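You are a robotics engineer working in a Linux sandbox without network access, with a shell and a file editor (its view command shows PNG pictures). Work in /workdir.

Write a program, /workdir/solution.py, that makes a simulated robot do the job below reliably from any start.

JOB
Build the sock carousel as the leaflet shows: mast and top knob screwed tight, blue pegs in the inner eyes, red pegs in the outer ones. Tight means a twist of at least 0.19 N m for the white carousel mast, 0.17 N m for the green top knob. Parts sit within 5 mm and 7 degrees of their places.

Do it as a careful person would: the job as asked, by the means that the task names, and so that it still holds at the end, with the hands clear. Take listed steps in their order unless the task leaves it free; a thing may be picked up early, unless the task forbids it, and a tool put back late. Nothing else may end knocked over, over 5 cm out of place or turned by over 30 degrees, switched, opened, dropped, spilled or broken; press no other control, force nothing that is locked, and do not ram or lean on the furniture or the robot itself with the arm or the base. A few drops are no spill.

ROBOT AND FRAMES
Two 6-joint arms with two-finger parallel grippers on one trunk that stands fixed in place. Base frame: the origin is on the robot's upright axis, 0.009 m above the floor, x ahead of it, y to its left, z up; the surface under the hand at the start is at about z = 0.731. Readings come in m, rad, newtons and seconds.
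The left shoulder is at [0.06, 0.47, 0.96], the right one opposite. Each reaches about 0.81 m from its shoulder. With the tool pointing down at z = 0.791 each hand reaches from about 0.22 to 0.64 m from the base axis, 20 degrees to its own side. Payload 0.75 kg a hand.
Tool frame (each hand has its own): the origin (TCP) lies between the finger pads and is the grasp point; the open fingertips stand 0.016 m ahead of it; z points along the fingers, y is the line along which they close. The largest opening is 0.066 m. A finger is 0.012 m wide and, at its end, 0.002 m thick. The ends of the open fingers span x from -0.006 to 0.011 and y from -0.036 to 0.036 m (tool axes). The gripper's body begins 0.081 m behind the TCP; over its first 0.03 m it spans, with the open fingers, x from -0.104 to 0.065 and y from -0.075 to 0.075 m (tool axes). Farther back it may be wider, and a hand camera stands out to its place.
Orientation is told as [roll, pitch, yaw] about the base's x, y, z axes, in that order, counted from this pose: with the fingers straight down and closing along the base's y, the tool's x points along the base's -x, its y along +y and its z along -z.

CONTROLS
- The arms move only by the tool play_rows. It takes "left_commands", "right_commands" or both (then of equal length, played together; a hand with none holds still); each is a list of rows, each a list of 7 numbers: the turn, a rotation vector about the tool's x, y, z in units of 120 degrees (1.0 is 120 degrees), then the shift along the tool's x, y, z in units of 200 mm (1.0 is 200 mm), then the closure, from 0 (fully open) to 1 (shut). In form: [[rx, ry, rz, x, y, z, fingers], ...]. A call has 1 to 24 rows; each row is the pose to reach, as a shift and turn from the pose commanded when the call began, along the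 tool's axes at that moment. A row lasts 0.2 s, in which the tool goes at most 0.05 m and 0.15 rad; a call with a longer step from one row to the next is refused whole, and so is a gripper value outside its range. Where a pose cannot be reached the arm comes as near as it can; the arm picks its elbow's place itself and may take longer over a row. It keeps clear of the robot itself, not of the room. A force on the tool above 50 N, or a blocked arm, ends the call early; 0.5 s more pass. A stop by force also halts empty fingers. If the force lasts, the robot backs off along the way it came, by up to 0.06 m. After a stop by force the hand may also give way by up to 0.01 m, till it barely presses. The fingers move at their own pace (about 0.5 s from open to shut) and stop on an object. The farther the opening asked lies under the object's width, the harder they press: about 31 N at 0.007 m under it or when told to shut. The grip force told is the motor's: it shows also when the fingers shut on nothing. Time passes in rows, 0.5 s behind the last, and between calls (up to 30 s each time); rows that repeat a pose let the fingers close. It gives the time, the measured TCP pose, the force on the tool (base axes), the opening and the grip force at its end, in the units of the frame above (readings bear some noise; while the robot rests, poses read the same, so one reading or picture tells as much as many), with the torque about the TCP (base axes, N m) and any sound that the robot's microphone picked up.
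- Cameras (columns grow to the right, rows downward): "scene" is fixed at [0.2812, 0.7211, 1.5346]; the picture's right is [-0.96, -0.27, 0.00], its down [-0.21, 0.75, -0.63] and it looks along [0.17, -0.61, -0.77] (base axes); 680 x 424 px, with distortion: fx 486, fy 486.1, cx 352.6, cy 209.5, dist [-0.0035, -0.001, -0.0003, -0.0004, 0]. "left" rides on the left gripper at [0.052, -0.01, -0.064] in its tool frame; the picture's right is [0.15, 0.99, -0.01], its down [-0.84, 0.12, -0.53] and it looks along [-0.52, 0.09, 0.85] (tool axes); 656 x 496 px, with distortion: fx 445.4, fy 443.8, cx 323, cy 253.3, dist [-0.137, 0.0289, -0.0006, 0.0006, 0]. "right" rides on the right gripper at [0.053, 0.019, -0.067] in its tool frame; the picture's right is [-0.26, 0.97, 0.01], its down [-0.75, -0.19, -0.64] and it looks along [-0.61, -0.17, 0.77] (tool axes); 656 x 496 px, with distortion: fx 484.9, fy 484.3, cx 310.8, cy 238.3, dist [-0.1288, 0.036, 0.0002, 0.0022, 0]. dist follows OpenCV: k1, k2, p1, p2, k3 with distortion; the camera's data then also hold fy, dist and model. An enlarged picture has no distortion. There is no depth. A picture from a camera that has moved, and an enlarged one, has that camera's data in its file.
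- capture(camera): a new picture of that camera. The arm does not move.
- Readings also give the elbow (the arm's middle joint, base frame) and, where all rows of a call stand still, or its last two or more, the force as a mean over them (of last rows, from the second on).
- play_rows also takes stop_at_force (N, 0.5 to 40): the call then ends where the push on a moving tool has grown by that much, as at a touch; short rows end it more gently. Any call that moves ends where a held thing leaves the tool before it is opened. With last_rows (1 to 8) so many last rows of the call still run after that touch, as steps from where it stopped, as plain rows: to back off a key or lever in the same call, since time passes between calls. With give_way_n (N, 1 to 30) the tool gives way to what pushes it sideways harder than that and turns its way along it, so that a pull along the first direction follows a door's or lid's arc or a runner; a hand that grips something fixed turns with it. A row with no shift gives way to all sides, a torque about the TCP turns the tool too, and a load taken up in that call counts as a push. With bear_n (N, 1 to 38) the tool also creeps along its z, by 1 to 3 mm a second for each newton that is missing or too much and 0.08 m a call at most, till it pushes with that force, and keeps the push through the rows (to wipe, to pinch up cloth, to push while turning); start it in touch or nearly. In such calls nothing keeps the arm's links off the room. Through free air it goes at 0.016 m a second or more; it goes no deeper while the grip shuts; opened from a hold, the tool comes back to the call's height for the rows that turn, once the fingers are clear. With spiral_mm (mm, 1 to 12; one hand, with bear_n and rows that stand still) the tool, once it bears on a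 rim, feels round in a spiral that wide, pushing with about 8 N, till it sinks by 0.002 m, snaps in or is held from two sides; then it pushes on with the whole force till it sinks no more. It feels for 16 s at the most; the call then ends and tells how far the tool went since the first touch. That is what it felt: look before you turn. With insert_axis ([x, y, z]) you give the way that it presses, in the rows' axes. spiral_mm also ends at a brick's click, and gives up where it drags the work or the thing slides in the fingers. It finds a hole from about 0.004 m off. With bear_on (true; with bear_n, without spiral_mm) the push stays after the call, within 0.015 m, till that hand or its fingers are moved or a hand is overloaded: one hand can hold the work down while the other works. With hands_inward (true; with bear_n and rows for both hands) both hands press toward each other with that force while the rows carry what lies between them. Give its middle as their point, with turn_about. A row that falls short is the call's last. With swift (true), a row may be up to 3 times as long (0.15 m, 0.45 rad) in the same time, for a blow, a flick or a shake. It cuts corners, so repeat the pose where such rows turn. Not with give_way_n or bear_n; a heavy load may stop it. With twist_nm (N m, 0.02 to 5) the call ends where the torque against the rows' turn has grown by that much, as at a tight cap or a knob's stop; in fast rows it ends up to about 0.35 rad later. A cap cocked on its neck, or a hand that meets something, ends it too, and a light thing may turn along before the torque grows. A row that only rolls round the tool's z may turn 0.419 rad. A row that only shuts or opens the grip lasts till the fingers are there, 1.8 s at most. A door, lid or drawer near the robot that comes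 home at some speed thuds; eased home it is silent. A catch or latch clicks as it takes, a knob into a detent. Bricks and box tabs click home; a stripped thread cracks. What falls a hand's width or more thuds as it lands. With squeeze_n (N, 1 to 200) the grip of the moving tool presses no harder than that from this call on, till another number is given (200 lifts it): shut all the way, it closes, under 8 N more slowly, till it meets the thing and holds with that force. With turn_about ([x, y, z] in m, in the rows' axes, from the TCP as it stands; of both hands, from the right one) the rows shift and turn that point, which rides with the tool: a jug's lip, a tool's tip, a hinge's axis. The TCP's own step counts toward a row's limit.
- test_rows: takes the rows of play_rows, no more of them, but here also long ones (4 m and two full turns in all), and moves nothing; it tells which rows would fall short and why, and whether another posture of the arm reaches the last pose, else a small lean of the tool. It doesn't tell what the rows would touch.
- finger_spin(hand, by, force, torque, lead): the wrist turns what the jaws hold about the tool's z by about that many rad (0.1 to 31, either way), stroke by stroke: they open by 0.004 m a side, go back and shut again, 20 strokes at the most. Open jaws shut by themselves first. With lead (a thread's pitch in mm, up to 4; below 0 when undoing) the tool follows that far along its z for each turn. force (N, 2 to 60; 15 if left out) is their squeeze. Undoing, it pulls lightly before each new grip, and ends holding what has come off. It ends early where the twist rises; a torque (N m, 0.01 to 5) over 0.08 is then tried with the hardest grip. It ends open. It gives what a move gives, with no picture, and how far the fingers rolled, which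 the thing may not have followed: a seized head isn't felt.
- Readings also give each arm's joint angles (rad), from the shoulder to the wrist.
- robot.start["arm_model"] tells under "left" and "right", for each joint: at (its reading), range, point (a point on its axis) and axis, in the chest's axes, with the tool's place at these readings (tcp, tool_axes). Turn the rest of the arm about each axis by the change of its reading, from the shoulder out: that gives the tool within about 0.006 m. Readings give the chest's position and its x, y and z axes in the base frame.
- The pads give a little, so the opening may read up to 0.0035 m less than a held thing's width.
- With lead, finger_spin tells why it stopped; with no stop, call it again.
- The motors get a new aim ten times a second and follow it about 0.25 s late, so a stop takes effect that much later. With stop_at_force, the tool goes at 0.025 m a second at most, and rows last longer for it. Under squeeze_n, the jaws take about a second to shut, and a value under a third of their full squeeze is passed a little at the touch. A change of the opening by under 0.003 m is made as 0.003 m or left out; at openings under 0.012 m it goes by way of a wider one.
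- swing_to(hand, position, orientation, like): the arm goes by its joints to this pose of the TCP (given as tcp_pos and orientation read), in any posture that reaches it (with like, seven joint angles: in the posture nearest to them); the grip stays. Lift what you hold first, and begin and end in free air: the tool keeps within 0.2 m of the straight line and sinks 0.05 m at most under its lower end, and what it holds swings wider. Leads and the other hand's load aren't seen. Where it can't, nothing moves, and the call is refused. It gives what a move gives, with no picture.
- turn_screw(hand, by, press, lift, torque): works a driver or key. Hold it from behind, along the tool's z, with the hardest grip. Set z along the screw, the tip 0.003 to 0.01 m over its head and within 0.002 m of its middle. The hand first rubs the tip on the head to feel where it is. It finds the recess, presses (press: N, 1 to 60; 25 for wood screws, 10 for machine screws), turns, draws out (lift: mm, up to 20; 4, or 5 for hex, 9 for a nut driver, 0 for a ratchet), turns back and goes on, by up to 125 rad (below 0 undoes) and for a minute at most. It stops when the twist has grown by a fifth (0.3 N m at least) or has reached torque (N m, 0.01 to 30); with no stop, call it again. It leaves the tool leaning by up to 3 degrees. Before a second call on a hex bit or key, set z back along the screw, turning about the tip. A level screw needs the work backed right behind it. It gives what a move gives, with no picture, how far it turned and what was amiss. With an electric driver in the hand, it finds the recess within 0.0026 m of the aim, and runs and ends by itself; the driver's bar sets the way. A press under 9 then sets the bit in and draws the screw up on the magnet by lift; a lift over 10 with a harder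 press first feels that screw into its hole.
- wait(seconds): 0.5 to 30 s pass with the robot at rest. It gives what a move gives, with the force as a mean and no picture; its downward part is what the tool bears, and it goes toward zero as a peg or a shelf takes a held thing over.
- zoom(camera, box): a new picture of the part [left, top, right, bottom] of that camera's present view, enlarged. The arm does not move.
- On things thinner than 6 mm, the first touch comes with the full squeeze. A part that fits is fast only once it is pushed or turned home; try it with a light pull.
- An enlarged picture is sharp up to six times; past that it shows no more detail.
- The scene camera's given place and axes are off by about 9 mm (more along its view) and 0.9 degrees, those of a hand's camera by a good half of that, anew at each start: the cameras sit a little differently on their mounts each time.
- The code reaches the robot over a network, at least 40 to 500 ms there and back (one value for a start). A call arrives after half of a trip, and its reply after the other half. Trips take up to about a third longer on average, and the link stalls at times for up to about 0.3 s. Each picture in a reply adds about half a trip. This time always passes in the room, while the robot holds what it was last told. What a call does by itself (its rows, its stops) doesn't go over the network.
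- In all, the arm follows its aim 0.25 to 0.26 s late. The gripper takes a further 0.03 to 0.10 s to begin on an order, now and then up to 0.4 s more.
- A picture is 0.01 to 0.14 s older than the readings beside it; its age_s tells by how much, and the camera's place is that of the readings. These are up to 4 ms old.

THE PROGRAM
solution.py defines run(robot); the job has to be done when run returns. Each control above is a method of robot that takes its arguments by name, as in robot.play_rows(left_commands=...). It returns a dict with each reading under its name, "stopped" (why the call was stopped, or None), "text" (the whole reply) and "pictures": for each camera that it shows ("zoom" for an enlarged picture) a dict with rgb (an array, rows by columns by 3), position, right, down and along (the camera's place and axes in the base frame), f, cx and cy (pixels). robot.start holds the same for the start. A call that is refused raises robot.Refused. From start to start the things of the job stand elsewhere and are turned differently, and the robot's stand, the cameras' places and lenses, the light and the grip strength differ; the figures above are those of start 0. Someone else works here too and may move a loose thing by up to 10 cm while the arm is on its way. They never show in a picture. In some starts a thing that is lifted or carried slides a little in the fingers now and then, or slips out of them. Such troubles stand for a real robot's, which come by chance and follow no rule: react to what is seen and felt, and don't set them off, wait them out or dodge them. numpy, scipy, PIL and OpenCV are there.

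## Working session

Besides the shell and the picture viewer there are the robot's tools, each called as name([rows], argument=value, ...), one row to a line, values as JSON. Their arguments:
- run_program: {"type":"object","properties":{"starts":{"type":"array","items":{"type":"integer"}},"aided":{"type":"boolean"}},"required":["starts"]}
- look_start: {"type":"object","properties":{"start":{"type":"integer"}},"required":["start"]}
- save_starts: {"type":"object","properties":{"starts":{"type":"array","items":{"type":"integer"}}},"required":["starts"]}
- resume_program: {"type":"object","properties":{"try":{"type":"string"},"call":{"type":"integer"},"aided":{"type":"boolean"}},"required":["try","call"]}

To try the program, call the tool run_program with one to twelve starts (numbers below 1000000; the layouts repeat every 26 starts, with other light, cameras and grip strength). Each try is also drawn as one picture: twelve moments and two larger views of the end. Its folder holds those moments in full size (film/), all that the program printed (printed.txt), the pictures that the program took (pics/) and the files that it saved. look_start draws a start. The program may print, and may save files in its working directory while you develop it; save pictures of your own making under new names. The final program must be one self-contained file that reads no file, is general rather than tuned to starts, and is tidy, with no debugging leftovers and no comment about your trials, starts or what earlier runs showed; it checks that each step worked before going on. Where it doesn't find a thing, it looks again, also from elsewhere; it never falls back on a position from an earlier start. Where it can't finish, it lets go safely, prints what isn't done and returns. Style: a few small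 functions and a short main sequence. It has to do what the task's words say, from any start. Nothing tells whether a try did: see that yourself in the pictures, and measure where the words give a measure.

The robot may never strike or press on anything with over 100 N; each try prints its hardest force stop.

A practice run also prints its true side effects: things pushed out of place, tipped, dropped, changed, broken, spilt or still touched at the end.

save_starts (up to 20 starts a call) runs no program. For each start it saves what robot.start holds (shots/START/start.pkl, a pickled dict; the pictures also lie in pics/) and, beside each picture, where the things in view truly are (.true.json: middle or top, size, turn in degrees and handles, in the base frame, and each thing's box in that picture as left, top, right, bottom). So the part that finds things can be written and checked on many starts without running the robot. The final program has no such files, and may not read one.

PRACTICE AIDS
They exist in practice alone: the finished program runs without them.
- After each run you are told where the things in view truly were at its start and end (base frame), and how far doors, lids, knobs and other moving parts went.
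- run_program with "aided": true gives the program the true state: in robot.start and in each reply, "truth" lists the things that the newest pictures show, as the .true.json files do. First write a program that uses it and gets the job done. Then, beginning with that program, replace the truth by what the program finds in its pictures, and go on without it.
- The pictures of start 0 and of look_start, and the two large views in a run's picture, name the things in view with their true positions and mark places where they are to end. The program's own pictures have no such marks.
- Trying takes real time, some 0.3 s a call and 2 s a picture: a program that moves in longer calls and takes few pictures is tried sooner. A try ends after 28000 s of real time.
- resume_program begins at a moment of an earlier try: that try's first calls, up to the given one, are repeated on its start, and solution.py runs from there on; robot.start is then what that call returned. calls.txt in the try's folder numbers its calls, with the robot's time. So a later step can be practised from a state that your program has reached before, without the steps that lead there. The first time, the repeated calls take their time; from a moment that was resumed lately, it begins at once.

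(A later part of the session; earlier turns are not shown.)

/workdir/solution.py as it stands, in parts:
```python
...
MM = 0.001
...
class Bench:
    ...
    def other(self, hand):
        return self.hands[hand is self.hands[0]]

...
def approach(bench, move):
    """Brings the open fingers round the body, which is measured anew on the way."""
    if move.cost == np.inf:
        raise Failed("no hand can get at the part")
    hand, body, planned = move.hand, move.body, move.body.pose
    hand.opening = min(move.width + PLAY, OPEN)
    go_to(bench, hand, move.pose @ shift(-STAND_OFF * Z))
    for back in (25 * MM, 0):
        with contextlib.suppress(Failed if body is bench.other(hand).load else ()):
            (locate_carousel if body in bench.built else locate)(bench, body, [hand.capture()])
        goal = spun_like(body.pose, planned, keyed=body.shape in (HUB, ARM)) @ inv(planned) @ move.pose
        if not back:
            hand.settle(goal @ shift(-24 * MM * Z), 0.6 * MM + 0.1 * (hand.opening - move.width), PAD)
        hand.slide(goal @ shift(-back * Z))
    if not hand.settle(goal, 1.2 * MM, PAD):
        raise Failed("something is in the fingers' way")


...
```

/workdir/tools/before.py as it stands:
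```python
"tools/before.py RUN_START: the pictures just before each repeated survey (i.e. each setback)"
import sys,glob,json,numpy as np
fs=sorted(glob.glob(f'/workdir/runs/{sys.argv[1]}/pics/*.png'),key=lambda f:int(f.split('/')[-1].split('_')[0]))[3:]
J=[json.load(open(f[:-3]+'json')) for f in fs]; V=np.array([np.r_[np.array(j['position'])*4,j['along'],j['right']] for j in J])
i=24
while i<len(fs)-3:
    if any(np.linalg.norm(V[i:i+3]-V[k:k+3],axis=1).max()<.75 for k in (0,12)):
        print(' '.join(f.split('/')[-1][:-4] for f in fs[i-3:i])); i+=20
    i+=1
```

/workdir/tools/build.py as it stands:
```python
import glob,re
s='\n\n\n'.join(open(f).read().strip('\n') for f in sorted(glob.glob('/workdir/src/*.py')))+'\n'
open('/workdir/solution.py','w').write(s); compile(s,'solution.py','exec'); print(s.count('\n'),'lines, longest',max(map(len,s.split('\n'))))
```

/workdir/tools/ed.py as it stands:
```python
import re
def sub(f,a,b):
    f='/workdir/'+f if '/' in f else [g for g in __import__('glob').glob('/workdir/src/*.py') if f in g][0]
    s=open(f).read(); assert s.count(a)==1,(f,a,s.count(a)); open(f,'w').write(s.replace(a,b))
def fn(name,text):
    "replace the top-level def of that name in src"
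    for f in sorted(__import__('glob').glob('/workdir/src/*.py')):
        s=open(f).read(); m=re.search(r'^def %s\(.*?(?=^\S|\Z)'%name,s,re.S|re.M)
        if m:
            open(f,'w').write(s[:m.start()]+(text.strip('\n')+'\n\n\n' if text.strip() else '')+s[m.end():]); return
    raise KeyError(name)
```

```bash
cd /workdir; cat dev/mock.py | cut -c1-240; grep -n "^def take(" -A10 solution.py
```

```text
"kinematic mock: python dev/mock.py STARTS"
import sys; sys.path[:0]=['/workdir/dev']
import warnings; warnings.simplefilter("ignore")
import lib; from lib import *
class Mock:
    class Refused(Exception): pass
    def __init__(s,n):
        s.start=pickle.load(open(f'/workdir/shots/{n}/start.pkl','rb')); s.r={k:v for k,v in s.start.items() if k!='pictures'}; s.r['stopped']=None; s.t=0; s.calls=0; s.pics=0
    def play_rows(s,**k):
        side='left' if 'left_commands' in k else 'right'; rows=k[side+'_commands']; row=np.array(rows[-1]); s.r=dict(s.r)
        T=frame(Rotation.from_euler('xyz',s.r[side+'_orientation']).as_matrix()@DOWN,s.r[side+'_tcp_pos'])@frame(rot(row[:3]*120*DEG),row[3:6]*.2)
        s.r[side+'_tcp_pos']=T[:3,3]; s.r[side+'_orientation']=Rotation.from_matrix(T[:3,:3]@DOWN).as_euler('xyz')
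        if row[6]<1: s.r[side+'_finger_gap']=OPEN*(1-row[6])
        s.t+=.2*len(rows)+.8; s.calls+=1; return s.r
    def swing_to(s,**k): s.t+=1; s.calls+=1; return s.r
    def capture(s,camera): s.pics+=1; return dict(pictures=s.start['pictures'])
Hand.command=lambda s,q,step:forward(s.side,q-s.offsets)
def shut(h,w,squeeze=0): h.grip(0); h.robot.r[h.side+'_finger_gap']=w-.0015
lib.shut_on=shut; lib.locate=lambda *a:None; lib.locate_carousel=lambda b,p,pic:p.at(p.pose); lib.look_back=lambda *a:None; lib.pull_tight=lambda h:1; lib.push_in=lambda h,s,p,m:h.slide(p); lib.take_stock=lambda *a:None
_rd=lib.run_down
def rd(h):
    _rd(h); rd.n+=1; return rd.n%7!=0
rd.n=0; lib.run_down=rd
def insp(b,p): print('[look %d]'%len(list(look_around(b,b.nearest_hand(p.core),p.core,5))),end=' '); p.share=1
lib.inspect=insp
def radii(b): return '(%.0f %.0f)'%tuple(1000*norm((b.foot.point()-SHOULDER[s])[:2]) for s in SHOULDER)
def bearings(b):
    known,trays,T=pickle.load(open(f'/workdir/cache/k{N}','rb')); survey(b); b.fixtures+=[k for k in known[:3] if k.shape is LEAFLET]; b.trays=[k for k in known[:3] if k.shape is not LEAFLET]; b.built=[known[3]]; b.loose=known[4:]; b.table=
def MESS(b): pass
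lib.get_bearings=bearings
_tk,_sp=lib.take,lib.spin_carousel
def tk(b,m):
    if m.body and m.body.shape is MAST: print(radii(b),end=' ')
    if m.cost<np.inf: g=inv(m.pose)@m.body.pose; print('%s:%s%.0f/%.1f'%(sname(m.body)[0].lower() if m.body.shape is not PEG else m.body.colour[0],m.hand.side[0].upper(),np.arctan2(-g[0,2],-g[2,2])/DEG,m.cost),end=' ',flush=True)
    _tk(b,m)
def sp(b,a): print('SPIN%.0f'%(a/DEG),end=' '); _sp(b,a)
lib.take,lib.spin_carousel=tk,sp
def main(n):
    global N; N=n
    R=Mock(N); t0=time.time(); run(R); print('| sim %.0f calls %d pics %d cpu %.0f'%(R.t,R.calls,R.pics,time.time()-t0))
if __name__=='__main__':
    for n in sys.argv[1:]: main(n)
1540:def take(bench, move):
1541-    hand = move.hand
1542-    approach(bench, move)
1543-    hold = inv(hand.tool) @ move.body.pose
1544-    shut_on(hand, move.width)
1545-    if move.body.shape is PEG and hand.gap > 23.2 * MM * move.body.scale:
1546-        raise Failed("the fingers caught more than the peg")
1547-    hand.load, hand.hold, hand.width = move.body, hold, move.width
1548-
1549-
1550-def set_down(bench, hand, pose):
```

```bash
cd /workdir; sed -i "18s/=w-.0015$/=h.reply[h.side+'_finger_gap']=w-.0015/" dev/mock.py; (OMP_NUM_THREADS=1 timeout 100 python dev/mock.py 224 2>&1 | tail -2 | cut -c1-250) & (OMP_NUM_THREADS=1 timeout 100 python dev/mock.py 20 2>&1 | tail -2 | cut -c1-250); wait; cmp solution.py /tmp/solution_v6.py && echo v6
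```

```text
224 (617 623) (504 610) m:R31/0.5 c:L10/0.5 h:L10/0.2 a:L0/1.2 a:L0/1.2 a:L0/1.6 SPIN-45 a:L0/1.3 k:R25/1.0 b:R10/0.2 b:R25/0.7 b:R37/0.8 b:R45/1.2 r:R10/0.1 r:R45/1.0 SPIN90 r:R10/0.2 SPIN90 r:R10/0.2 The carousel is built.
| sim 1569 calls 730 pics 219 cpu 41
20 (526 788) [look 5] (499 615) m:R75/2.1 c:L10/0.5 h:L10/0.4 a:L-0/1.0 a:L0/1.0 a:L10/1.1 SPIN-45 a:L-0/1.5 k:R25/0.9 b:R18/0.3 b:R25/0.7 b:R37/0.9 SPIN180 b:R25/0.6 r:R10/0.1 r:R45/1.0 SPIN-135 r:R25/0.5 SPIN-90 r:R31/0.7 The carousel is built.
| sim 1706 calls 769 pics 248 cpu 52
v6
```

run_program(starts=[228,229,230,231,232,233,234,235,236])

```text
start 228: the program ran to its end; ended at 6474 s after 2806 calls; force stops 0; side effects: none; picture: runs/058_start228/film.png
truly, at the start (base frame, m): weighted carousel foot middle [0.494, 0.19, 0.763], turned 156.0 degrees; black thrust collar middle [0.524, 0.322, 0.749], turned 98.0 degrees; green square hub middle [0.544, 0.421, 0.759], turned 169.0 degrees; white carousel arm middle [0.328, 0.442, 0.758], turned 91.0 degrees; blue swivel peg middle [0.46, -0.14, 0.784], turned 36.0 degrees; red swivel peg middle [0.353, -0.17, 0.78], turned -6.0 degrees; white carousel arm middle [0.39, 0.475, 0.755], turned 84.0 degrees; blue swivel peg middle [0.429, -0.091, 0.78], turned 15.0 degrees; red swivel peg middle [0.365, -0.106, 0.784], turned -158.0 degrees; white carousel arm middle [0.427, 0.391, 0.762], turned 79.0 degrees; blue swivel peg middle [0.446, -0.046, 0.784], turned 132.0 degrees; red swivel peg middle [0.358, -0.059, 0.784], turned 58.0 degrees; white carousel arm middle [0.472, 0.388, 0.762], turned 70.0 degrees; blue swivel peg middle [0.379, -0.2, 0.784], turned -82.0 degrees; red swivel peg middle [0.467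, -0.187, 0.784], turned 135.0 degrees; white carousel mast middle [0.54, -0.247, 0.756], turned -9.0 degrees
truly, at the end (base frame, m): weighted carousel foot middle [0.354, 0.075, 0.763], turned 161.0 degrees; green square hub middle [0.353, 0.075, 0.931], turned 79.0 degrees; white carousel arm middle [0.338, 0.0, 0.936], turned -101.0 degrees; blue swivel peg middle [0.339, 0.002, 0.929], turned 56.0 degrees; red swivel peg middle [0.378, 0.199, 0.927], turned -177.0 degrees; white carousel arm middle [0.369, 0.15, 0.936], turned 79.0 degrees; blue swivel peg middle [0.368, 0.148, 0.929], turned -115.0 degrees; red swivel peg middle [0.329, -0.05, 0.927], turned 102.0 degrees; white carousel arm middle [0.278, 0.09, 0.936], turned 169.0 degrees; blue swivel peg middle [0.28, 0.09, 0.93], turned 107.0 degrees; red swivel peg middle [0.358, -0.059, 0.784], turned 58.0 degrees; white carousel arm middle [0.429, 0.06, 0.937], turned -11.0 degrees; blue swivel peg middle [0.428, 0.06, 0.93], turned -178.0 degrees; red swivel peg middle [0.229, 0.1, 0.928], turned -123.0 degrees; white carousel mast middle [0.354, 0.075, 0.87], turned 1.0 degrees; green top knob middle [0.354, 0.075, 0.968], turned 82.0 degrees
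Setback (finding the parts): the right arm was stopped: stopped in row 24 (right hand): the arm was blocked; the commanded pose is now the measured one
Setback (red pegs): a part is not where it was
Setback (red pegs): the fingers caught more than the peg
Setback (red pegs): a part is not where it was
Setback (red pegs): a part is not where it was
Setback (red pegs): a part is not where it was
Setback (red pegs): a part is not where it was
Setback (red pegs): a part is not where it was
Setback (red pegs): a part is not where it was
Setback (red pegs): a part is not where it was
Setback (red pegs): a part is not where it was
Setback (red pegs): a part is not where it was
Setback (red pegs): a part is not where it was
Setback (red pegs): a part is not where it was
Giving up: a part is not where it was. Not done: red pegs, the last check of tightness.

start 229: the program ran to its end; ended at 2124 s after 1195 calls; force stops 0; side effects: none; picture: runs/058_start229/film.png
truly, at the start (base frame, m): weighted carousel foot middle [0.457, 0.054, 0.771], turned 94.0 degrees; black thrust collar middle [0.565, 0.262, 0.756], turned 67.0 degrees; green square hub middle [0.509, 0.348, 0.766], turned -161.0 degrees; white carousel arm middle [0.312, 0.285, 0.767], turned 104.0 degrees; blue swivel peg middle [0.352, -0.135, 0.793], turned -83.0 degrees; red swivel peg middle [0.364, -0.235, 0.793], turned 8.0 degrees; white carousel arm middle [0.351, 0.301, 0.769], turned -81.0 degrees; blue swivel peg middle [0.446, -0.123, 0.793], turned -129.0 degrees; red swivel peg middle [0.458, -0.223, 0.793], turned 127.0 degrees; white carousel arm middle [0.403, 0.31, 0.769], turned -80.0 degrees; blue swivel peg middle [0.358, -0.185, 0.793], turned -180.0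 degrees; red swivel peg middle [0.37, -0.285, 0.793], turned 164.0 degrees; white carousel arm middle [0.455, 0.319, 0.769], turned -80.0 degrees; blue swivel peg middle [0.452, -0.173, 0.793], turned -96.0 degrees; red swivel peg middle [0.464, -0.273, 0.793], turned -83.0 degrees; white carousel mast middle [0.42, -0.334, 0.763], turned 5.0 degrees
truly, at the end (base frame, m): weighted carousel foot middle [0.328, 0.052, 0.771], turned 102.0 degrees; green square hub middle [0.328, 0.052, 0.949], turned 74.0 degrees; white carousel arm middle [0.306, -0.027, 0.954], turned -106.0 degrees; blue swivel peg middle [0.35, 0.127, 0.947], turned 89.0 degrees; red swivel peg middle [0.291, -0.078, 0.945], turned 30.0 degrees; white carousel arm middle [0.407, 0.029, 0.954], turned -16.0 degrees; blue swivel peg middle [0.251, 0.074, 0.948], turned -137.0 degrees; red swivel peg middle [0.457, 0.014, 0.945], turned -76.0 degrees; white carousel arm middle [0.351, 0.13, 0.954], turned 74.0 degrees; blue swivel peg middle [0.405, 0.028, 0.948], turned 65.0 degrees; red swivel peg middle [0.198, 0.089, 0.947], turned 140.0 degrees; white carousel arm middle [0.25, 0.074, 0.955], turned 164.0 degrees; blue swivel peg middle [0.306, -0.025, 0.947], turned -61.0 degrees; red swivel peg middle [0.365, 0.181, 0.945], turned 133.0 degrees; white carousel mast middle [0.328, 0.052, 0.884], turned 20.0 degrees; green top knob middle [0.328, 0.052, 0.988], turned 7.0 degrees
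The carousel is built.

start 230: the program ran to its end; ended at 2947 s after 1525 calls; force stops 0; side effects: none; picture: runs/058_start230/film.png
truly, at the start (base frame, m): weighted carousel foot middle [0.535, 0.074, 0.756], turned -46.0 degrees; black thrust collar middle [0.512, 0.255, 0.74], turned 148.0 degrees; green square hub middle [0.414, 0.458, 0.746], turned 1.0 degrees; blue swivel peg middle [0.407, -0.133, 0.777], turned -79.0 degrees; red swivel peg middle [0.5, -0.114, 0.777], turned 152.0 degrees; white carousel arm middle [0.323, 0.299, 0.753], turned -83.0 degrees; blue swivel peg middle [0.416, -0.183, 0.777], turned -112.0 degrees; red swivel peg middle [0.51, -0.164, 0.777], turned -8.0 degrees; white carousel arm middle [0.375, 0.295, 0.753], turned 95.0 degrees; blue swivel peg middle [0.426, -0.233, 0.777], turned -106.0 degrees; red swivel peg middle [0.52, -0.214, 0.777], turned 129.0 degrees; white carousel arm middle [0.426, 0.285, 0.753], turned 101.0 degrees; blue swivel peg middle [0.436, -0.283, 0.777], turned -79.0 degrees; red swivel peg middle [0.53, -0.264, 0.777], turned -89.0 degrees; white carousel mast middle [0.505, -0.329, 0.748], turned 114.0 degrees; green top knob middle [0.619, -0.105, 0.748], turned -38.0 degrees
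truly, at the end (base frame, m): weighted carousel foot middle [0.361, 0.065, 0.756], turned -47.0 degrees; green square hub middle [0.361, 0.066, 0.935], turned -104.0 degrees; white carousel arm middle [0.281, 0.086, 0.941], turned 166.0 degrees; blue swivel peg middle [0.341, -0.012, 0.933], turned -104.0 degrees; red swivel peg middle [0.493, 0.033, 0.932], turned -109.0 degrees; white carousel arm middle [0.381, 0.145, 0.941], turned 76.0 degrees; blue swivel peg middle [0.38, 0.143, 0.933], turned 40.0 degrees; red swivel peg middle [0.327, -0.068, 0.932], turned 23.0 degrees; white carousel arm middle [0.441, 0.046, 0.941], turned -14.0 degrees; blue swivel peg middle [0.439, 0.046, 0.934], turned 165.0 degrees; red swivel peg middle [0.394, 0.197, 0.931], turned -28.0 degrees; white carousel arm middle [0.34, -0.014, 0.941], turned -104.0 degrees; blue swivel peg middle [0.283, 0.085, 0.934], turned -159.0 degrees; red swivel peg middle [0.229, 0.099, 0.932], turned 29.0 degrees; white carousel mast middle [0.361, 0.065, 0.87], turned -92.0 degrees; green top knob middle [0.361, 0.065, 0.974], turned -41.0 degrees
Setback (white mast): the part slipped out of the fingers
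Setback (blue pegs): a part is not where it was
Setback (red pegs): a part is not where it was
The carousel is built.

start 231: the program ran to its end; ended at 571 s after 327 calls; force stops 0; side effects: none; picture: runs/058_start231/film.png
truly, at the start (base frame, m): weighted carousel foot middle [0.478, 0.058, 0.763], turned -134.0 degrees; black thrust collar middle [0.543, 0.275, 0.747], turned 141.0 degrees; green square hub middle [0.456, 0.464, 0.758], turned -4.0 degrees; white carousel arm middle [0.329, 0.328, 0.76], turned 88.0 degrees; blue swivel peg middle [0.382, -0.216, 0.785], turned 131.0 degrees; red swivel peg middle [0.394, -0.113, 0.785], turned -96.0 degrees; white carousel arm middle [0.395, 0.359, 0.758], turned 86.0 degrees; blue swivel peg middle [0.388, -0.165, 0.785], turned -81.0 degrees; red swivel peg middle [0.292, -0.154, 0.785], turned -97.0 degrees; white carousel arm middle [0.436, 0.339, 0.759], turned 84.0 degrees; blue swivel peg middle [0.286, -0.205, 0.785], turned 97.0 degrees; red swivel peg middle [0.28, -0.257, 0.785], turned -89.0 degrees; white carousel arm middle [0.49, 0.365, 0.757], turned 68.0 degrees; blue swivel peg middle [0.297, -0.103, 0.785], turned -94.0 degrees; red swivel peg middle [0.377, -0.268, 0.785], turned -96.0 degrees; white carousel mast middle [0.473, -0.335, 0.755], turned 176.0 degrees
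truly, at the end (base frame, m): weighted carousel foot middle [0.326, 0.054, 0.763], turned -131.0 degrees; black thrust collar middle [0.327, 0.055, 0.925], turned 110.0 degrees; green square hub middle [0.453, 0.465, 0.758], turned -3.0 degrees; white carousel arm middle [0.328, 0.329, 0.76], turned 88.0 degrees; blue swivel peg middle [0.382, -0.216, 0.785], turned 131.0 degrees; red swivel peg middle [0.394, -0.113, 0.785], turned -96.0 degrees; white carousel arm middle [0.394, 0.36, 0.758], turned 86.0 degrees; blue swivel peg middle [0.388, -0.165, 0.785], turned -81.0 degrees; red swivel peg middle [0.292, -0.154, 0.785], turned -97.0 degrees; white carousel arm middle [0.434, 0.34, 0.759], turned 84.0 degrees; blue swivel peg middle [0.286, -0.205, 0.785], turned 97.0 degrees; red swivel peg middle [0.28, -0.257, 0.785], turned -89.0 degrees; white carousel arm middle [0.488, 0.367, 0.757], turned 68.0 degrees; blue swivel peg middle [0.297, -0.103, 0.785], turned -94.0 degrees; red swivel peg middle [0.377, -0.268, 0.785], turned -96.0 degrees; white carousel mast middle [0.326, 0.054, 0.879], turned 173.0 degrees
Setback (green hub): the part is stuck fast on its tray
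Giving up: the part is stuck fast on its tray. Not done: green hub, white arms, green knob, blue pegs, red pegs, the last check of tightness.

start 232: the program ran to its end; ended at 2400 s after 1282 calls; force stops 0; side effects: none; picture: runs/058_start232/film.png
truly, at the start (base frame, m): weighted carousel foot middle [0.373, 0.058, 0.759], turned 33.0 degrees; black thrust collar middle [0.527, 0.296, 0.743], turned 53.0 degrees; green square hub middle [0.494, 0.395, 0.754], turned -64.0 degrees; white carousel arm middle [0.264, 0.328, 0.757], turned -82.0 degrees; blue swivel peg middle [0.332, -0.116, 0.781], turned 29.0 degrees; red swivel peg middle [0.345, -0.166, 0.781], turned -144.0 degrees; white carousel arm middle [0.318, 0.317, 0.757], turned 113.0 degrees; blue swivel peg middle [0.426, -0.092, 0.781], turned 93.0 degrees; red swivel peg middle [0.438, -0.141, 0.781], turned 55.0 degrees; white carousel arm middle [0.373, 0.361, 0.753], turned 88.0 degrees; blue swivel peg middle [0.358, -0.215, 0.781], turned 111.0 degrees; red swivel peg middle [0.451, -0.191, 0.781], turned 71.0 degrees; white carousel arm middle [0.415, 0.348, 0.755], turned 87.0 degrees; blue swivel peg middle [0.371, -0.265, 0.781], turned 144.0 degrees; red swivel peg middle [0.464, -0.241, 0.781], turned 95.0 degrees; white carousel mast middle [0.515, -0.237, 0.842], turned -83.0 degrees
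truly, at the end (base frame, m): weighted carousel foot middle [0.319, 0.057, 0.759], turned 34.0 degrees; green square hub middle [0.319, 0.056, 0.94], turned 150.0 degrees; white carousel arm middle [0.391, 0.015, 0.946], turned -30.0 degrees; blue swivel peg middle [0.279, -0.014, 0.938], turned 117.0 degrees; red swivel peg middle [0.251, -0.063, 0.936], turned -132.0 degrees; white carousel arm middle [0.247, 0.097, 0.946], turned 150.0 degrees; blue swivel peg middle [0.359, 0.126, 0.938], turned -76.0 degrees; red swivel peg middle [0.387, 0.175, 0.936], turned -116.0 degrees; white carousel arm middle [0.278, -0.016, 0.946], turned -120.0 degrees; blue swivel peg middle [0.389, 0.017, 0.938], turned -179.0 degrees; red swivel peg middle [0.438, -0.011, 0.936], turned 176.0 degrees; white carousel arm middle [0.36, 0.128, 0.946], turned 60.0 degrees; blue swivel peg middle [0.249, 0.096, 0.938], turned -169.0 degrees; red swivel peg middle [0.2, 0.125, 0.937], turned 174.0 degrees; white carousel mast middle [0.319, 0.057, 0.874], turned 105.0 degrees; green top knob middle [0.319, 0.057, 0.98], turned 14.0 degrees
The carousel is built.

start 233: the program ran to its end; ended at 2574 s after 1400 calls; force stops 0; side effects: none; picture: runs/058_start233/film.png
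truly, at the start (base frame, m): weighted carousel foot middle [0.414, 0.027, 0.772], turned 168.0 degrees; black thrust collar middle [0.467, 0.275, 0.756], turned 94.0 degrees; green square hub middle [0.49, 0.384, 0.766], turned 33.0 degrees; white carousel arm middle [0.269, 0.325, 0.768], turned 86.0 degrees; blue swivel peg middle [0.276, -0.138, 0.793], turned -119.0 degrees; red swivel peg middle [0.37, -0.137, 0.793], turned -44.0 degrees; white carousel arm middle [0.315, 0.335, 0.767], turned 90.0 degrees; blue swivel peg middle [0.276, -0.188, 0.793], turned 116.0 degrees; red swivel peg middle [0.277, -0.239, 0.793], turned 36.0 degrees; white carousel arm middle [0.365, 0.342, 0.766], turned 93.0 degrees; blue swivel peg middle [0.371, -0.187, 0.793], turned 34.0 degrees; red swivel peg middle [0.371, -0.238, 0.793], turned -89.0 degrees; white carousel arm middle [0.417, 0.324, 0.767], turned 89.0 degrees; blue swivel peg middle [0.372, -0.288, 0.793], turned -94.0 degrees; red swivel peg middle [0.277, -0.289, 0.793], turned 158.0 degrees; white carousel mast middle [0.449, -0.349, 0.764], turned -178.0 degrees
truly, at the end (base frame, m): weighted carousel foot middle [0.292, 0.046, 0.772], turned 167.0 degrees; green square hub middle [0.292, 0.046, 0.949], turned 146.0 degrees; white carousel arm middle [0.225, 0.092, 0.954], turned 146.0 degrees; blue swivel peg middle [0.247, -0.019, 0.947], turned -66.0 degrees; red swivel peg middle [0.368, 0.157, 0.944], turned 151.0 degrees; white carousel arm middle [0.338, 0.113, 0.954], turned 56.0 degrees; blue swivel peg middle [0.226, 0.091, 0.947], turned -155.0 degrees; red swivel peg middle [0.403, -0.03, 0.946], turned 61.0 degrees; white carousel arm middle [0.246, -0.021, 0.954], turned -124.0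 degrees; blue swivel peg middle [0.337, 0.111, 0.947], turned -137.0 degrees; red swivel peg middle [0.181, 0.122, 0.946], turned -47.0 degrees; white carousel arm middle [0.359, 0.0, 0.954], turned -34.0 degrees; blue swivel peg middle [0.358, 0.001, 0.948], turned -105.0 degrees; red swivel peg middle [0.216, -0.066, 0.945], turned 134.0 degrees; white carousel mast middle [0.292, 0.046, 0.884], turned -33.0 degrees; green top knob middle [0.292, 0.046, 0.988], turned -176.0 degrees
Setback (white mast): the part slipped out of the fingers
The carousel is built.

start 234: the program ran to its end; ended at 2144 s after 1155 calls; force stops 0; side effects: none; picture: runs/058_start234/film.png
truly, at the start (base frame, m): weighted carousel foot middle [0.466, 0.095, 0.754], turned -11.0 degrees; black thrust collar middle [0.512, 0.357, 0.74], turned 172.0 degrees; green square hub middle [0.508, 0.42, 0.749], turned 170.0 degrees; white carousel arm middle [0.302, 0.372, 0.752], turned 88.0 degrees; blue swivel peg middle [0.325, -0.081, 0.774], turned -94.0 degrees; red swivel peg middle [0.413, -0.087, 0.774], turned 24.0 degrees; white carousel arm middle [0.358, 0.401, 0.749], turned 97.0 degrees; blue swivel peg middle [0.396, -0.25, 0.77], turned -146.0 degrees; red swivel peg middle [0.41, -0.134, 0.774], turned -94.0 degrees; white carousel arm middle [0.4, 0.39, 0.752], turned -92.0 degrees; blue swivel peg middle [0.381, -0.188, 0.77], turned -131.0 degrees; red swivel peg middle [0.322, -0.128, 0.774], turned 64.0 degrees; white carousel arm middle [0.448, 0.403, 0.752], turned -79.0 degrees; blue swivel peg middle [0.315, -0.222, 0.774], turned -94.0 degrees; red swivel peg middle [0.318, -0.175, 0.774], turned 162.0 degrees; white carousel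 mast middle [0.484, -0.247, 0.83], turned 114.0 degrees
truly, at the end (base frame, m): weighted carousel foot middle [0.3, 0.064, 0.754], turned -12.0 degrees; green square hub middle [0.3, 0.064, 0.92], turned -15.0 degrees; white carousel arm middle [0.374, 0.044, 0.925], turned -15.0 degrees; blue swivel peg middle [0.372, 0.045, 0.918], turned 48.0 degrees; red swivel peg middle [0.178, 0.097, 0.917], turned 165.0 degrees; white carousel arm middle [0.227, 0.084, 0.925], turned 165.0 degrees; blue swivel peg middle [0.32, 0.135, 0.918], turned 46.0 degrees; red swivel peg middle [0.334, 0.185, 0.916], turned 105.0 degrees; white carousel arm middle [0.281, -0.01, 0.925], turned -105.0 degrees; blue swivel peg middle [0.281, -0.008, 0.918], turned -72.0 degrees; red swivel peg middle [0.422, 0.031, 0.916], turned 160.0 degrees; white carousel arm middle [0.321, 0.137, 0.925], turned 75.0 degrees; blue swivel peg middle [0.23, 0.083, 0.918], turned -32.0 degrees; red swivel peg middle [0.268, -0.057, 0.916], turned 150.0 degrees; white carousel mast middle [0.3, 0.064, 0.86], turned 164.0 degrees; green top knob middle [0.3, 0.064, 0.956], turned -50.0 degrees
The carousel is built.

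start 235: the program ran to its end; ended at 2872 s after 1388 calls; force stops 0; side effects: none; picture: runs/058_start235/film.png
truly, at the start (base frame, m): weighted carousel foot middle [0.369, -0.124, 0.762], turned 76.0 degrees; black thrust collar middle [0.557, 0.052, 0.746], turned 157.0 degrees; green square hub middle [0.585, 0.169, 0.756], turned -139.0 degrees; white carousel arm middle [0.346, 0.183, 0.76], turned -103.0 degrees; blue swivel peg middle [0.287, -0.273, 0.784], turned 68.0 degrees; red swivel peg middle [0.25, -0.424, 0.784], turned 60.0 degrees; white carousel arm middle [0.403, 0.186, 0.756], turned 75.0 degrees; blue swivel peg middle [0.357, -0.397, 0.784], turned -118.0 degrees; red swivel peg middle [0.32, -0.455, 0.78], turned -53.0 degrees; white carousel arm middle [0.452, 0.159, 0.76], turned -103.0 degrees; blue swivel peg middle [0.37, -0.347, 0.784], turned 88.0 degrees; red swivel peg middle [0.275, -0.324, 0.784], turned -166.0 degrees; white carousel arm middle [0.508, 0.157, 0.757], turned 76.0 degrees; blue swivel peg middle [0.359, -0.282, 0.78], turned -143.0 degrees; red swivel peg middle [0.263, -0.374, 0.784], turned 81.0 degrees; white carousel mast middle [0.465, -0.458, 0.846], turned -69.0 degrees
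truly, at the end (base frame, m): weighted carousel foot middle [0.334, -0.059, 0.762], turned 75.0 degrees; green square hub middle [0.334, -0.059, 0.945], turned 162.0 degrees; white carousel arm middle [0.414, -0.084, 0.95], turned -18.0 degrees; blue swivel peg middle [0.256, -0.035, 0.943], turned 56.0 degrees; red swivel peg middle [0.292, -0.191, 0.94], turned 91.0 degrees; white carousel arm middle [0.359, 0.021, 0.95], turned 72.0 degrees; blue swivel peg middle [0.309, -0.136, 0.943], turned -39.0 degrees; red swivel peg middle [0.376, 0.073, 0.941], turned -139.0 degrees; white carousel arm middle [0.308, -0.139, 0.95], turned -108.0 degrees; blue swivel peg middle [0.358, 0.018, 0.943], turned 134.0 degrees; red swivel peg middle [0.466, -0.101, 0.941], turned 8.0 degrees; white carousel arm middle [0.254, -0.034, 0.951], turned 162.0 degrees; blue swivel peg middle [0.411, -0.083, 0.942], turned 16.0 degrees; red swivel peg middle [0.202, -0.018, 0.941], turned 87.0 degrees; white carousel mast middle [0.334, -0.059, 0.878], turned 100.0 degrees; green top knob middle [0.334, -0.059, 0.985], turned 132.0 degrees
Setback (white mast): the carousel is not where it was
The carousel is built.

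start 236: the program ran to its end; ended at 2357 s after 1274 calls; force stops 0; side effects: none; picture: runs/058_start236/film.png
truly, at the start (base frame, m): weighted carousel foot middle [0.595, 0.065, 0.771], turned -168.0 degrees; black thrust collar middle [0.584, 0.343, 0.756], turned 154.0 degrees; green square hub middle [0.568, 0.428, 0.766], turned 57.0 degrees; white carousel arm middle [0.373, 0.354, 0.766], turned 104.0 degrees; blue swivel peg middle [0.4, -0.128, 0.791], turned -88.0 degrees; red swivel peg middle [0.491, -0.125, 0.791], turned -88.0 degrees; white carousel arm middle [0.422, 0.345, 0.769], turned 98.0 degrees; blue swivel peg middle [0.402, -0.176, 0.791], turned -88.0 degrees; red swivel peg middle [0.492, -0.173, 0.791], turned -88.0 degrees; white carousel arm middle [0.463, 0.375, 0.769], turned -72.0 degrees; blue swivel peg middle [0.403, -0.224, 0.791], turned -88.0 degrees; red swivel peg middle [0.493, -0.221, 0.791], turned -88.0 degrees; white carousel arm middle [0.511, 0.391, 0.769], turned -72.0 degrees; blue swivel peg middle [0.404, -0.272, 0.791], turned -88.0 degrees; red swivel peg middle [0.494, -0.27, 0.791], turned -88.0 degrees; white carousel mast middle [0.575, -0.275, 0.849], turned -14.0 degrees
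truly, at the end (base frame, m): weighted carousel foot middle [0.387, 0.081, 0.771], turned -179.0 degrees; green square hub middle [0.388, 0.081, 0.94], turned -21.0 degrees; white carousel arm middle [0.36, 0.008, 0.946], turned -111.0 degrees; blue swivel peg middle [0.414, 0.153, 0.939], turned 142.0 degrees; red swivel peg middle [0.508, 0.036, 0.937], turned 25.0 degrees; white carousel arm middle [0.415, 0.154, 0.946], turned 69.0 degrees; blue swivel peg middle [0.361, 0.01, 0.939], turned -135.0 degrees; red swivel peg middle [0.267, 0.126, 0.938], turned -178.0 degrees; white carousel arm middle [0.46, 0.053, 0.946], turned -21.0 degrees; blue swivel peg middle [0.317, 0.108, 0.939], turned 148.0 degrees; red swivel peg middle [0.433, 0.202, 0.937], turned 98.0 degrees; white carousel arm middle [0.315, 0.108, 0.946], turned 159.0 degrees; blue swivel peg middle [0.458, 0.054, 0.938], turned 168.0 degrees; red swivel peg middle [0.342, -0.04, 0.937], turned -72.0 degrees; white carousel mast middle [0.387, 0.081, 0.879], turned 82.0 degrees; green top knob middle [0.387, 0.081, 0.978], turned 88.0 degrees
The carousel is built.
```

```bash
cd /workdir
python tools/before.py 058_start228 > /tmp/b.txt; cat /tmp/b.txt; fs=""; for p in $(awk '{print $2,$3}' /tmp/b.txt); do fs="$fs runs/058_start228/pics/$p.png"; done; python tools/mont.py view/a.png 6 300 $fs; grep -n "def best_fit" -A16 src/35_fit.py
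```

```text
994_right 1016_right 1020_right
1143_left 1150_right 1152_right
1521_left 1530_left 1537_right
1664_left 1667_left 1673_right
1794_left 1798_left 1806_right
1925_left 1929_left 1936_right
2066_left 2070_left 2077_right
2202_left 2206_left 2213_right
2338_left 2342_left 2350_right
2475_left 2478_left 2485_right
2605_left 2609_left 2616_right
2741_left 2745_left 2751_right
81:def best_fit(bodies, pictures, others, slack, pivot):
82-    """Fits from several beginnings, turned about the pivot, until the bodies fit well; returns the best share."""
83-    lead, begin, trials = bodies[0], bodies[0].pose, []
84-    for reach, spread in [(1.2, 0), (4, 0), (12, 0)] + [(5, 1)] * 7:
85-        error = spread * random.normal(0, slack)
86-        motion = about(pivot, frame(rot(begin[:3, :3] @ error[:3]), 0.5 * error[3:6]))
87-        displace(bodies, motion @ begin @ inv(lead.pose))
88-        match = fit(bodies, pictures, others, reach * MM, slack, apply(motion, pivot))
89-        moved = norm(lead.core - lead.at(begin).core) + 0.03 * angle_between(lead.axis, begin[:3, 2])
90-        trials.append((match.count * (1 - 0.05 * spread) - 1.5 * moved / MM, match.share, lead.pose))
91-        _, share, pose = max(trials, key=lambda trial: trial[0])
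92-        if share > 0.75 and len(trials) > 1:
93-            break
94-    displace(bodies, pose @ inv(lead.pose))
95-    return share
96-
97-
```

View /workdir/view/a.png

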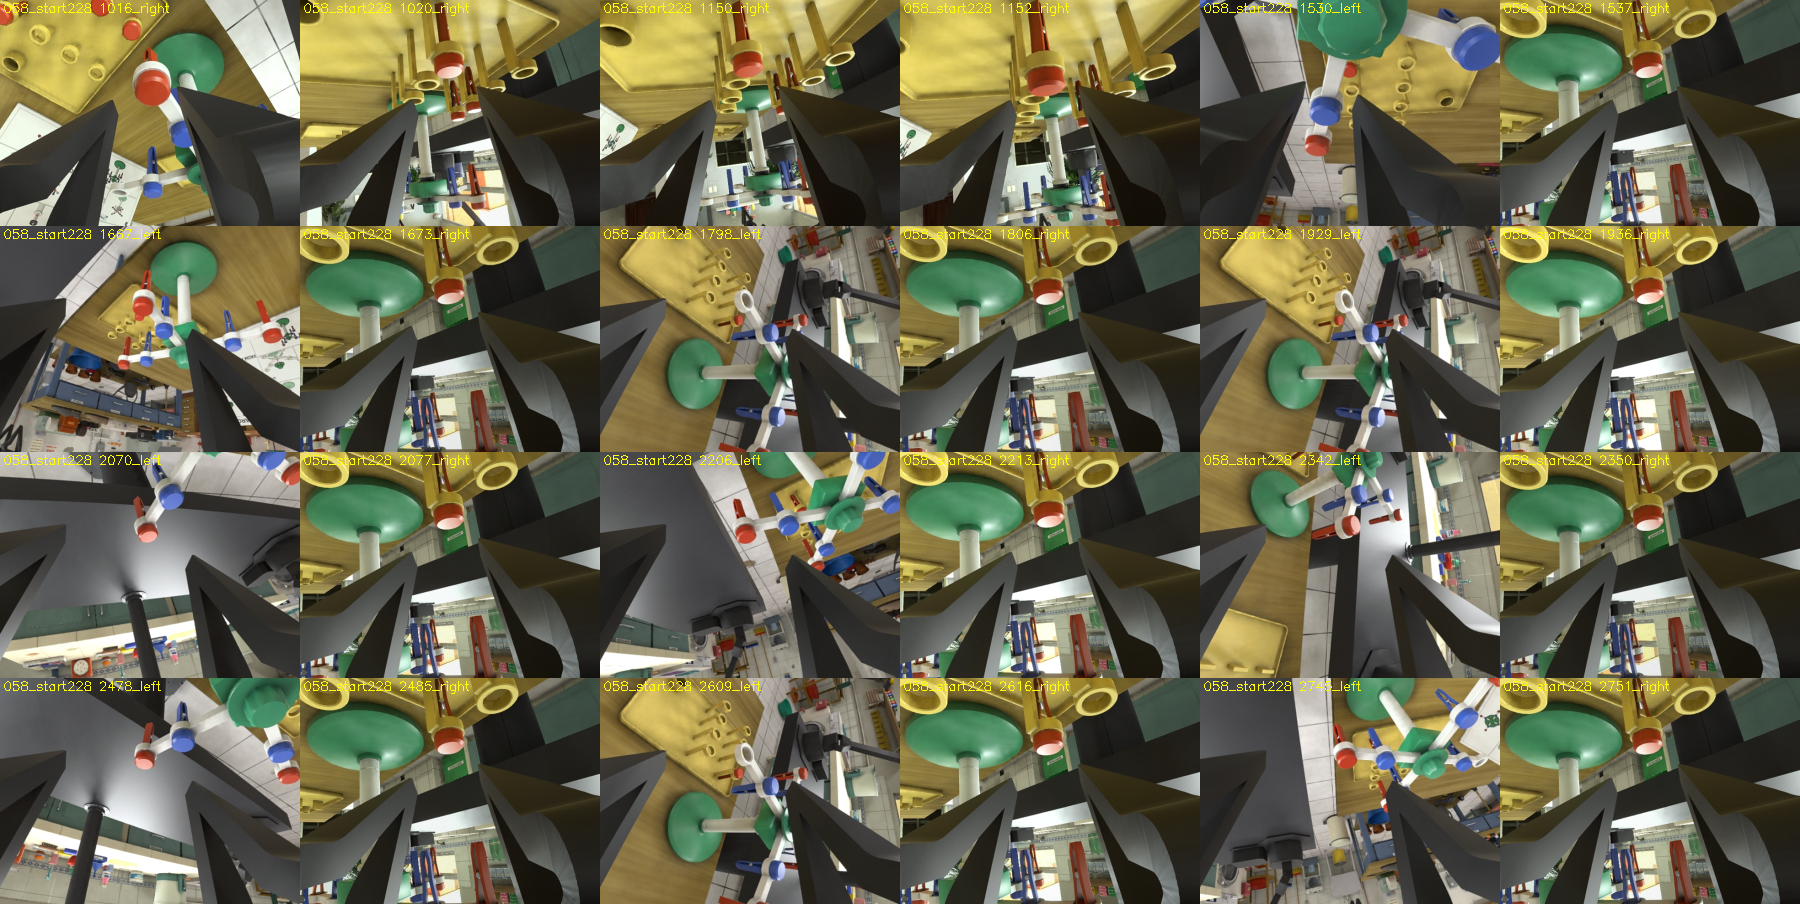

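```bash
cd /workdir; python - <<'E'
import sys; sys.path[:0]=['tools']
from ed import *
sub('70_','''    """Brings the open fingers round the body, which is measured anew on the way."""
''','''    """Brings the open fingers round the body, which is measured anew on the way.

    Glare can spoil this one view for good, so after repeated setbacks the views just taken from elsewhere will do.
    """
''')
sub('70_','''    for back in (25 * MM, 0):
        with contextlib.suppress(Failed if body is bench.other(hand).load else ()):''','''    place_is_known = body is bench.other(hand).load or (body in bench.loose and bench.setbacks > 2)
    for back in (25 * MM, 0):
        with contextlib.suppress(Failed if place_is_known else ()):''')
E
python tools/build.py; cp solution.py /tmp/solution_v7.py; diff /tmp/solution_v6.py solution.py; (cd /tmp && python -c "import solution_v7 as s; print(s.run)"); grep -n "open(\|pickle\|/workdir\|truth" solution.py; OMP_NUM_THREADS=1 timeout 60 python dev/mock.py 19 2>&1 | tail -2 | cut -c1-220
```

```text
1907 lines, longest 145
1463c1463,1466
<     """Brings the open fingers round the body, which is measured anew on the way."""
---
>     """Brings the open fingers round the body, which is measured anew on the way.
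> 
>     Glare can spoil this one view for good, so after repeated setbacks the views just taken from elsewhere will do.
>     """
1468a1472
>     place_is_known = body is bench.other(hand).load or (body in bench.loose and bench.setbacks > 2)
1470c1474
<         with contextlib.suppress(Failed if body is bench.other(hand).load else ()):
---
>         with contextlib.suppress(Failed if place_is_known else ()):
<function run at 0x7f2f752bba60>
19 (539 589) (491 571) m:R10/0.2 c:L0/1.5 h:L10/0.2 a:L0/1.4 a:L-0/1.4 a:L0/1.5 SPIN45 a:L0/1.6 k:R18/0.4 b:R10/0.2 b:R18/0.4 b:R25/0.6 b:R37/0.9 r:R10/0.2 r:R31/0.7 r:R18/0.9 r:R45/1.2 The carousel is built.
| sim 1396 calls 668 pics 195 cpu 33
```

run_program(starts=[237,238])

```text
start 237: the program ran to its end; ended at 3095 s after 1596 calls; force stops 0; side effects: none; picture: runs/059_start237/film.png
truly, at the start (base frame, m): weighted carousel foot middle [0.467, -0.017, 0.755], turned -155.0 degrees; black thrust collar middle [0.548, 0.278, 0.74], turned 6.0 degrees; green square hub middle [0.507, 0.38, 0.75], turned 39.0 degrees; white carousel arm middle [0.311, 0.289, 0.753], turned 87.0 degrees; blue swivel peg middle [0.504, -0.172, 0.776], turned 97.0 degrees; red swivel peg middle [0.437, -0.29, 0.776], turned 67.0 degrees; white carousel arm middle [0.361, 0.241, 0.746], turned -83.0 degrees; blue swivel peg middle [0.425, -0.242, 0.776], turned -77.0 degrees; red swivel peg middle [0.516, -0.221, 0.776], turned 151.0 degrees; white carousel arm middle [0.401, 0.314, 0.753], turned -81.0 degrees; blue swivel peg middle [0.414, -0.194, 0.776], turned 153.0 degrees; red swivel peg middle [0.527, -0.269, 0.776], turned 102.0 degrees; white carousel arm middle [0.45, 0.329, 0.75], turned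 112.0 degrees; blue swivel peg middle [0.448, -0.338, 0.776], turned -59.0 degrees; red swivel peg middle [0.539, -0.317, 0.776], turned -77.0 degrees; white carousel mast middle [0.497, -0.394, 0.748], turned -70.0 degrees
truly, at the end (base frame, m): weighted carousel foot middle [0.361, 0.068, 0.755], turned -153.0 degrees; green square hub middle [0.362, 0.068, 0.93], turned -16.0 degrees; white carousel arm middle [0.34, -0.009, 0.935], turned -106.0 degrees; blue swivel peg middle [0.34, -0.007, 0.928], turned 119.0 degrees; red swivel peg middle [0.325, -0.059, 0.926], turned 73.0 degrees; white carousel arm middle [0.439, 0.046, 0.935], turned -16.0 degrees; blue swivel peg middle [0.436, 0.046, 0.928], turned 50.0 degrees; red swivel peg middle [0.398, 0.195, 0.926], turned 0.0 degrees; white carousel arm middle [0.384, 0.144, 0.935], turned 74.0 degrees; blue swivel peg middle [0.287, 0.089, 0.928], turned 88.0 degrees; red swivel peg middle [0.489, 0.031, 0.926], turned -129.0 degrees; white carousel arm middle [0.285, 0.09, 0.935], turned 164.0 degrees; blue swivel peg middle [0.383, 0.142, 0.928], turned 170.0 degrees; red swivel peg middle [0.234, 0.104, 0.927], turned 37.0 degrees; white carousel mast middle [0.361, 0.068, 0.866], turned 129.0 degrees; green top knob middle [0.361, 0.068, 0.968], turned -113.0 degrees
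The carousel is built.

start 238: the program ran to its end; ended at 2069 s after 1227 calls; force stops 0; side effects: none; picture: runs/059_start238/film.png
truly, at the start (base frame, m): weighted carousel foot middle [0.444, 0.089, 0.761], turned 27.0 degrees; black thrust collar middle [0.559, 0.273, 0.748], turned -22.0 degrees; green square hub middle [0.556, 0.348, 0.757], turned 45.0 degrees; white carousel arm middle [0.344, 0.378, 0.76], turned -101.0 degrees; blue swivel peg middle [0.314, -0.106, 0.781], turned -90.0 degrees; red swivel peg middle [0.399, -0.106, 0.781], turned 121.0 degrees; white carousel arm middle [0.383, 0.364, 0.758], turned 75.0 degrees; blue swivel peg middle [0.398, -0.242, 0.781], turned -167.0 degrees; red swivel peg middle [0.314, -0.197, 0.781], turned 144.0 degrees; white carousel arm middle [0.443, 0.359, 0.758], turned 85.0 degrees; blue swivel peg middle [0.399, -0.152, 0.781], turned -27.0 degrees; red swivel peg middle [0.399, -0.197, 0.781], turned 100.0 degrees; white carousel arm middle [0.483, 0.34, 0.76], turned 72.0 degrees; blue swivel peg middle [0.314, -0.242, 0.781], turned -90.0 degrees; red swivel peg middle [0.314, -0.151, 0.781], turned -67.0 degrees; white carousel mast middle [0.542, -0.356, 0.755], turned -20.0 degrees
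truly, at the end (base frame, m): weighted carousel foot middle [0.313, 0.054, 0.761], turned 29.0 degrees; green square hub middle [0.313, 0.053, 0.921], turned -122.0 degrees; white carousel arm middle [0.251, 0.092, 0.926], turned 148.0 degrees; blue swivel peg middle [0.373, 0.015, 0.919], turned -26.0 degrees; red swivel peg middle [0.21, 0.118, 0.918], turned -109.0 degrees; white carousel arm middle [0.375, 0.014, 0.926], turned -32.0 degrees; blue swivel peg middle [0.252, 0.091, 0.92], turned -125.0 degrees; red swivel peg middle [0.248, -0.048, 0.917], turned 165.0 degrees; white carousel arm middle [0.274, -0.009, 0.926], turned -122.0 degrees; blue swivel peg middle [0.351, 0.113, 0.919], turned 163.0 degrees; red swivel peg middle [0.377, 0.155, 0.917], turned -72.0 degrees; white carousel arm middle [0.352, 0.115, 0.926], turned 58.0 degrees; blue swivel peg middle [0.275, -0.007, 0.919], turned -34.0 degrees; red swivel peg middle [0.415, -0.011, 0.917], turned 47.0 degrees; white carousel mast middle [0.313, 0.054, 0.863], turned -178.0 degrees; green top knob middle [0.313, 0.054, 0.956], turned -139.0 degrees
The carousel is built.
```

```bash
cd /workdir; cmp solution.py /tmp/solution_v7.py && echo final-in-place; python - <<'E'
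import cv2,glob,numpy as np
T=[]
for s in range(229,239):
    im=cv2.imread(glob.glob(f'runs/05[89]_start{s}/film.png')[0]); h,w=im.shape[:2]
    t=cv2.resize(im[int(h*.6):,:w//2],(480,300)); cv2.putText(t,str(s),(5,25),0,.9,(0,0,255),2); T.append(t)
T+=[0*T[0]]*2
cv2.imwrite('view/last_ten.png',np.vstack([np.hstack(T[i:i+4]) for i in (0,4,8)]))
E
```

```text
final-in-place
```

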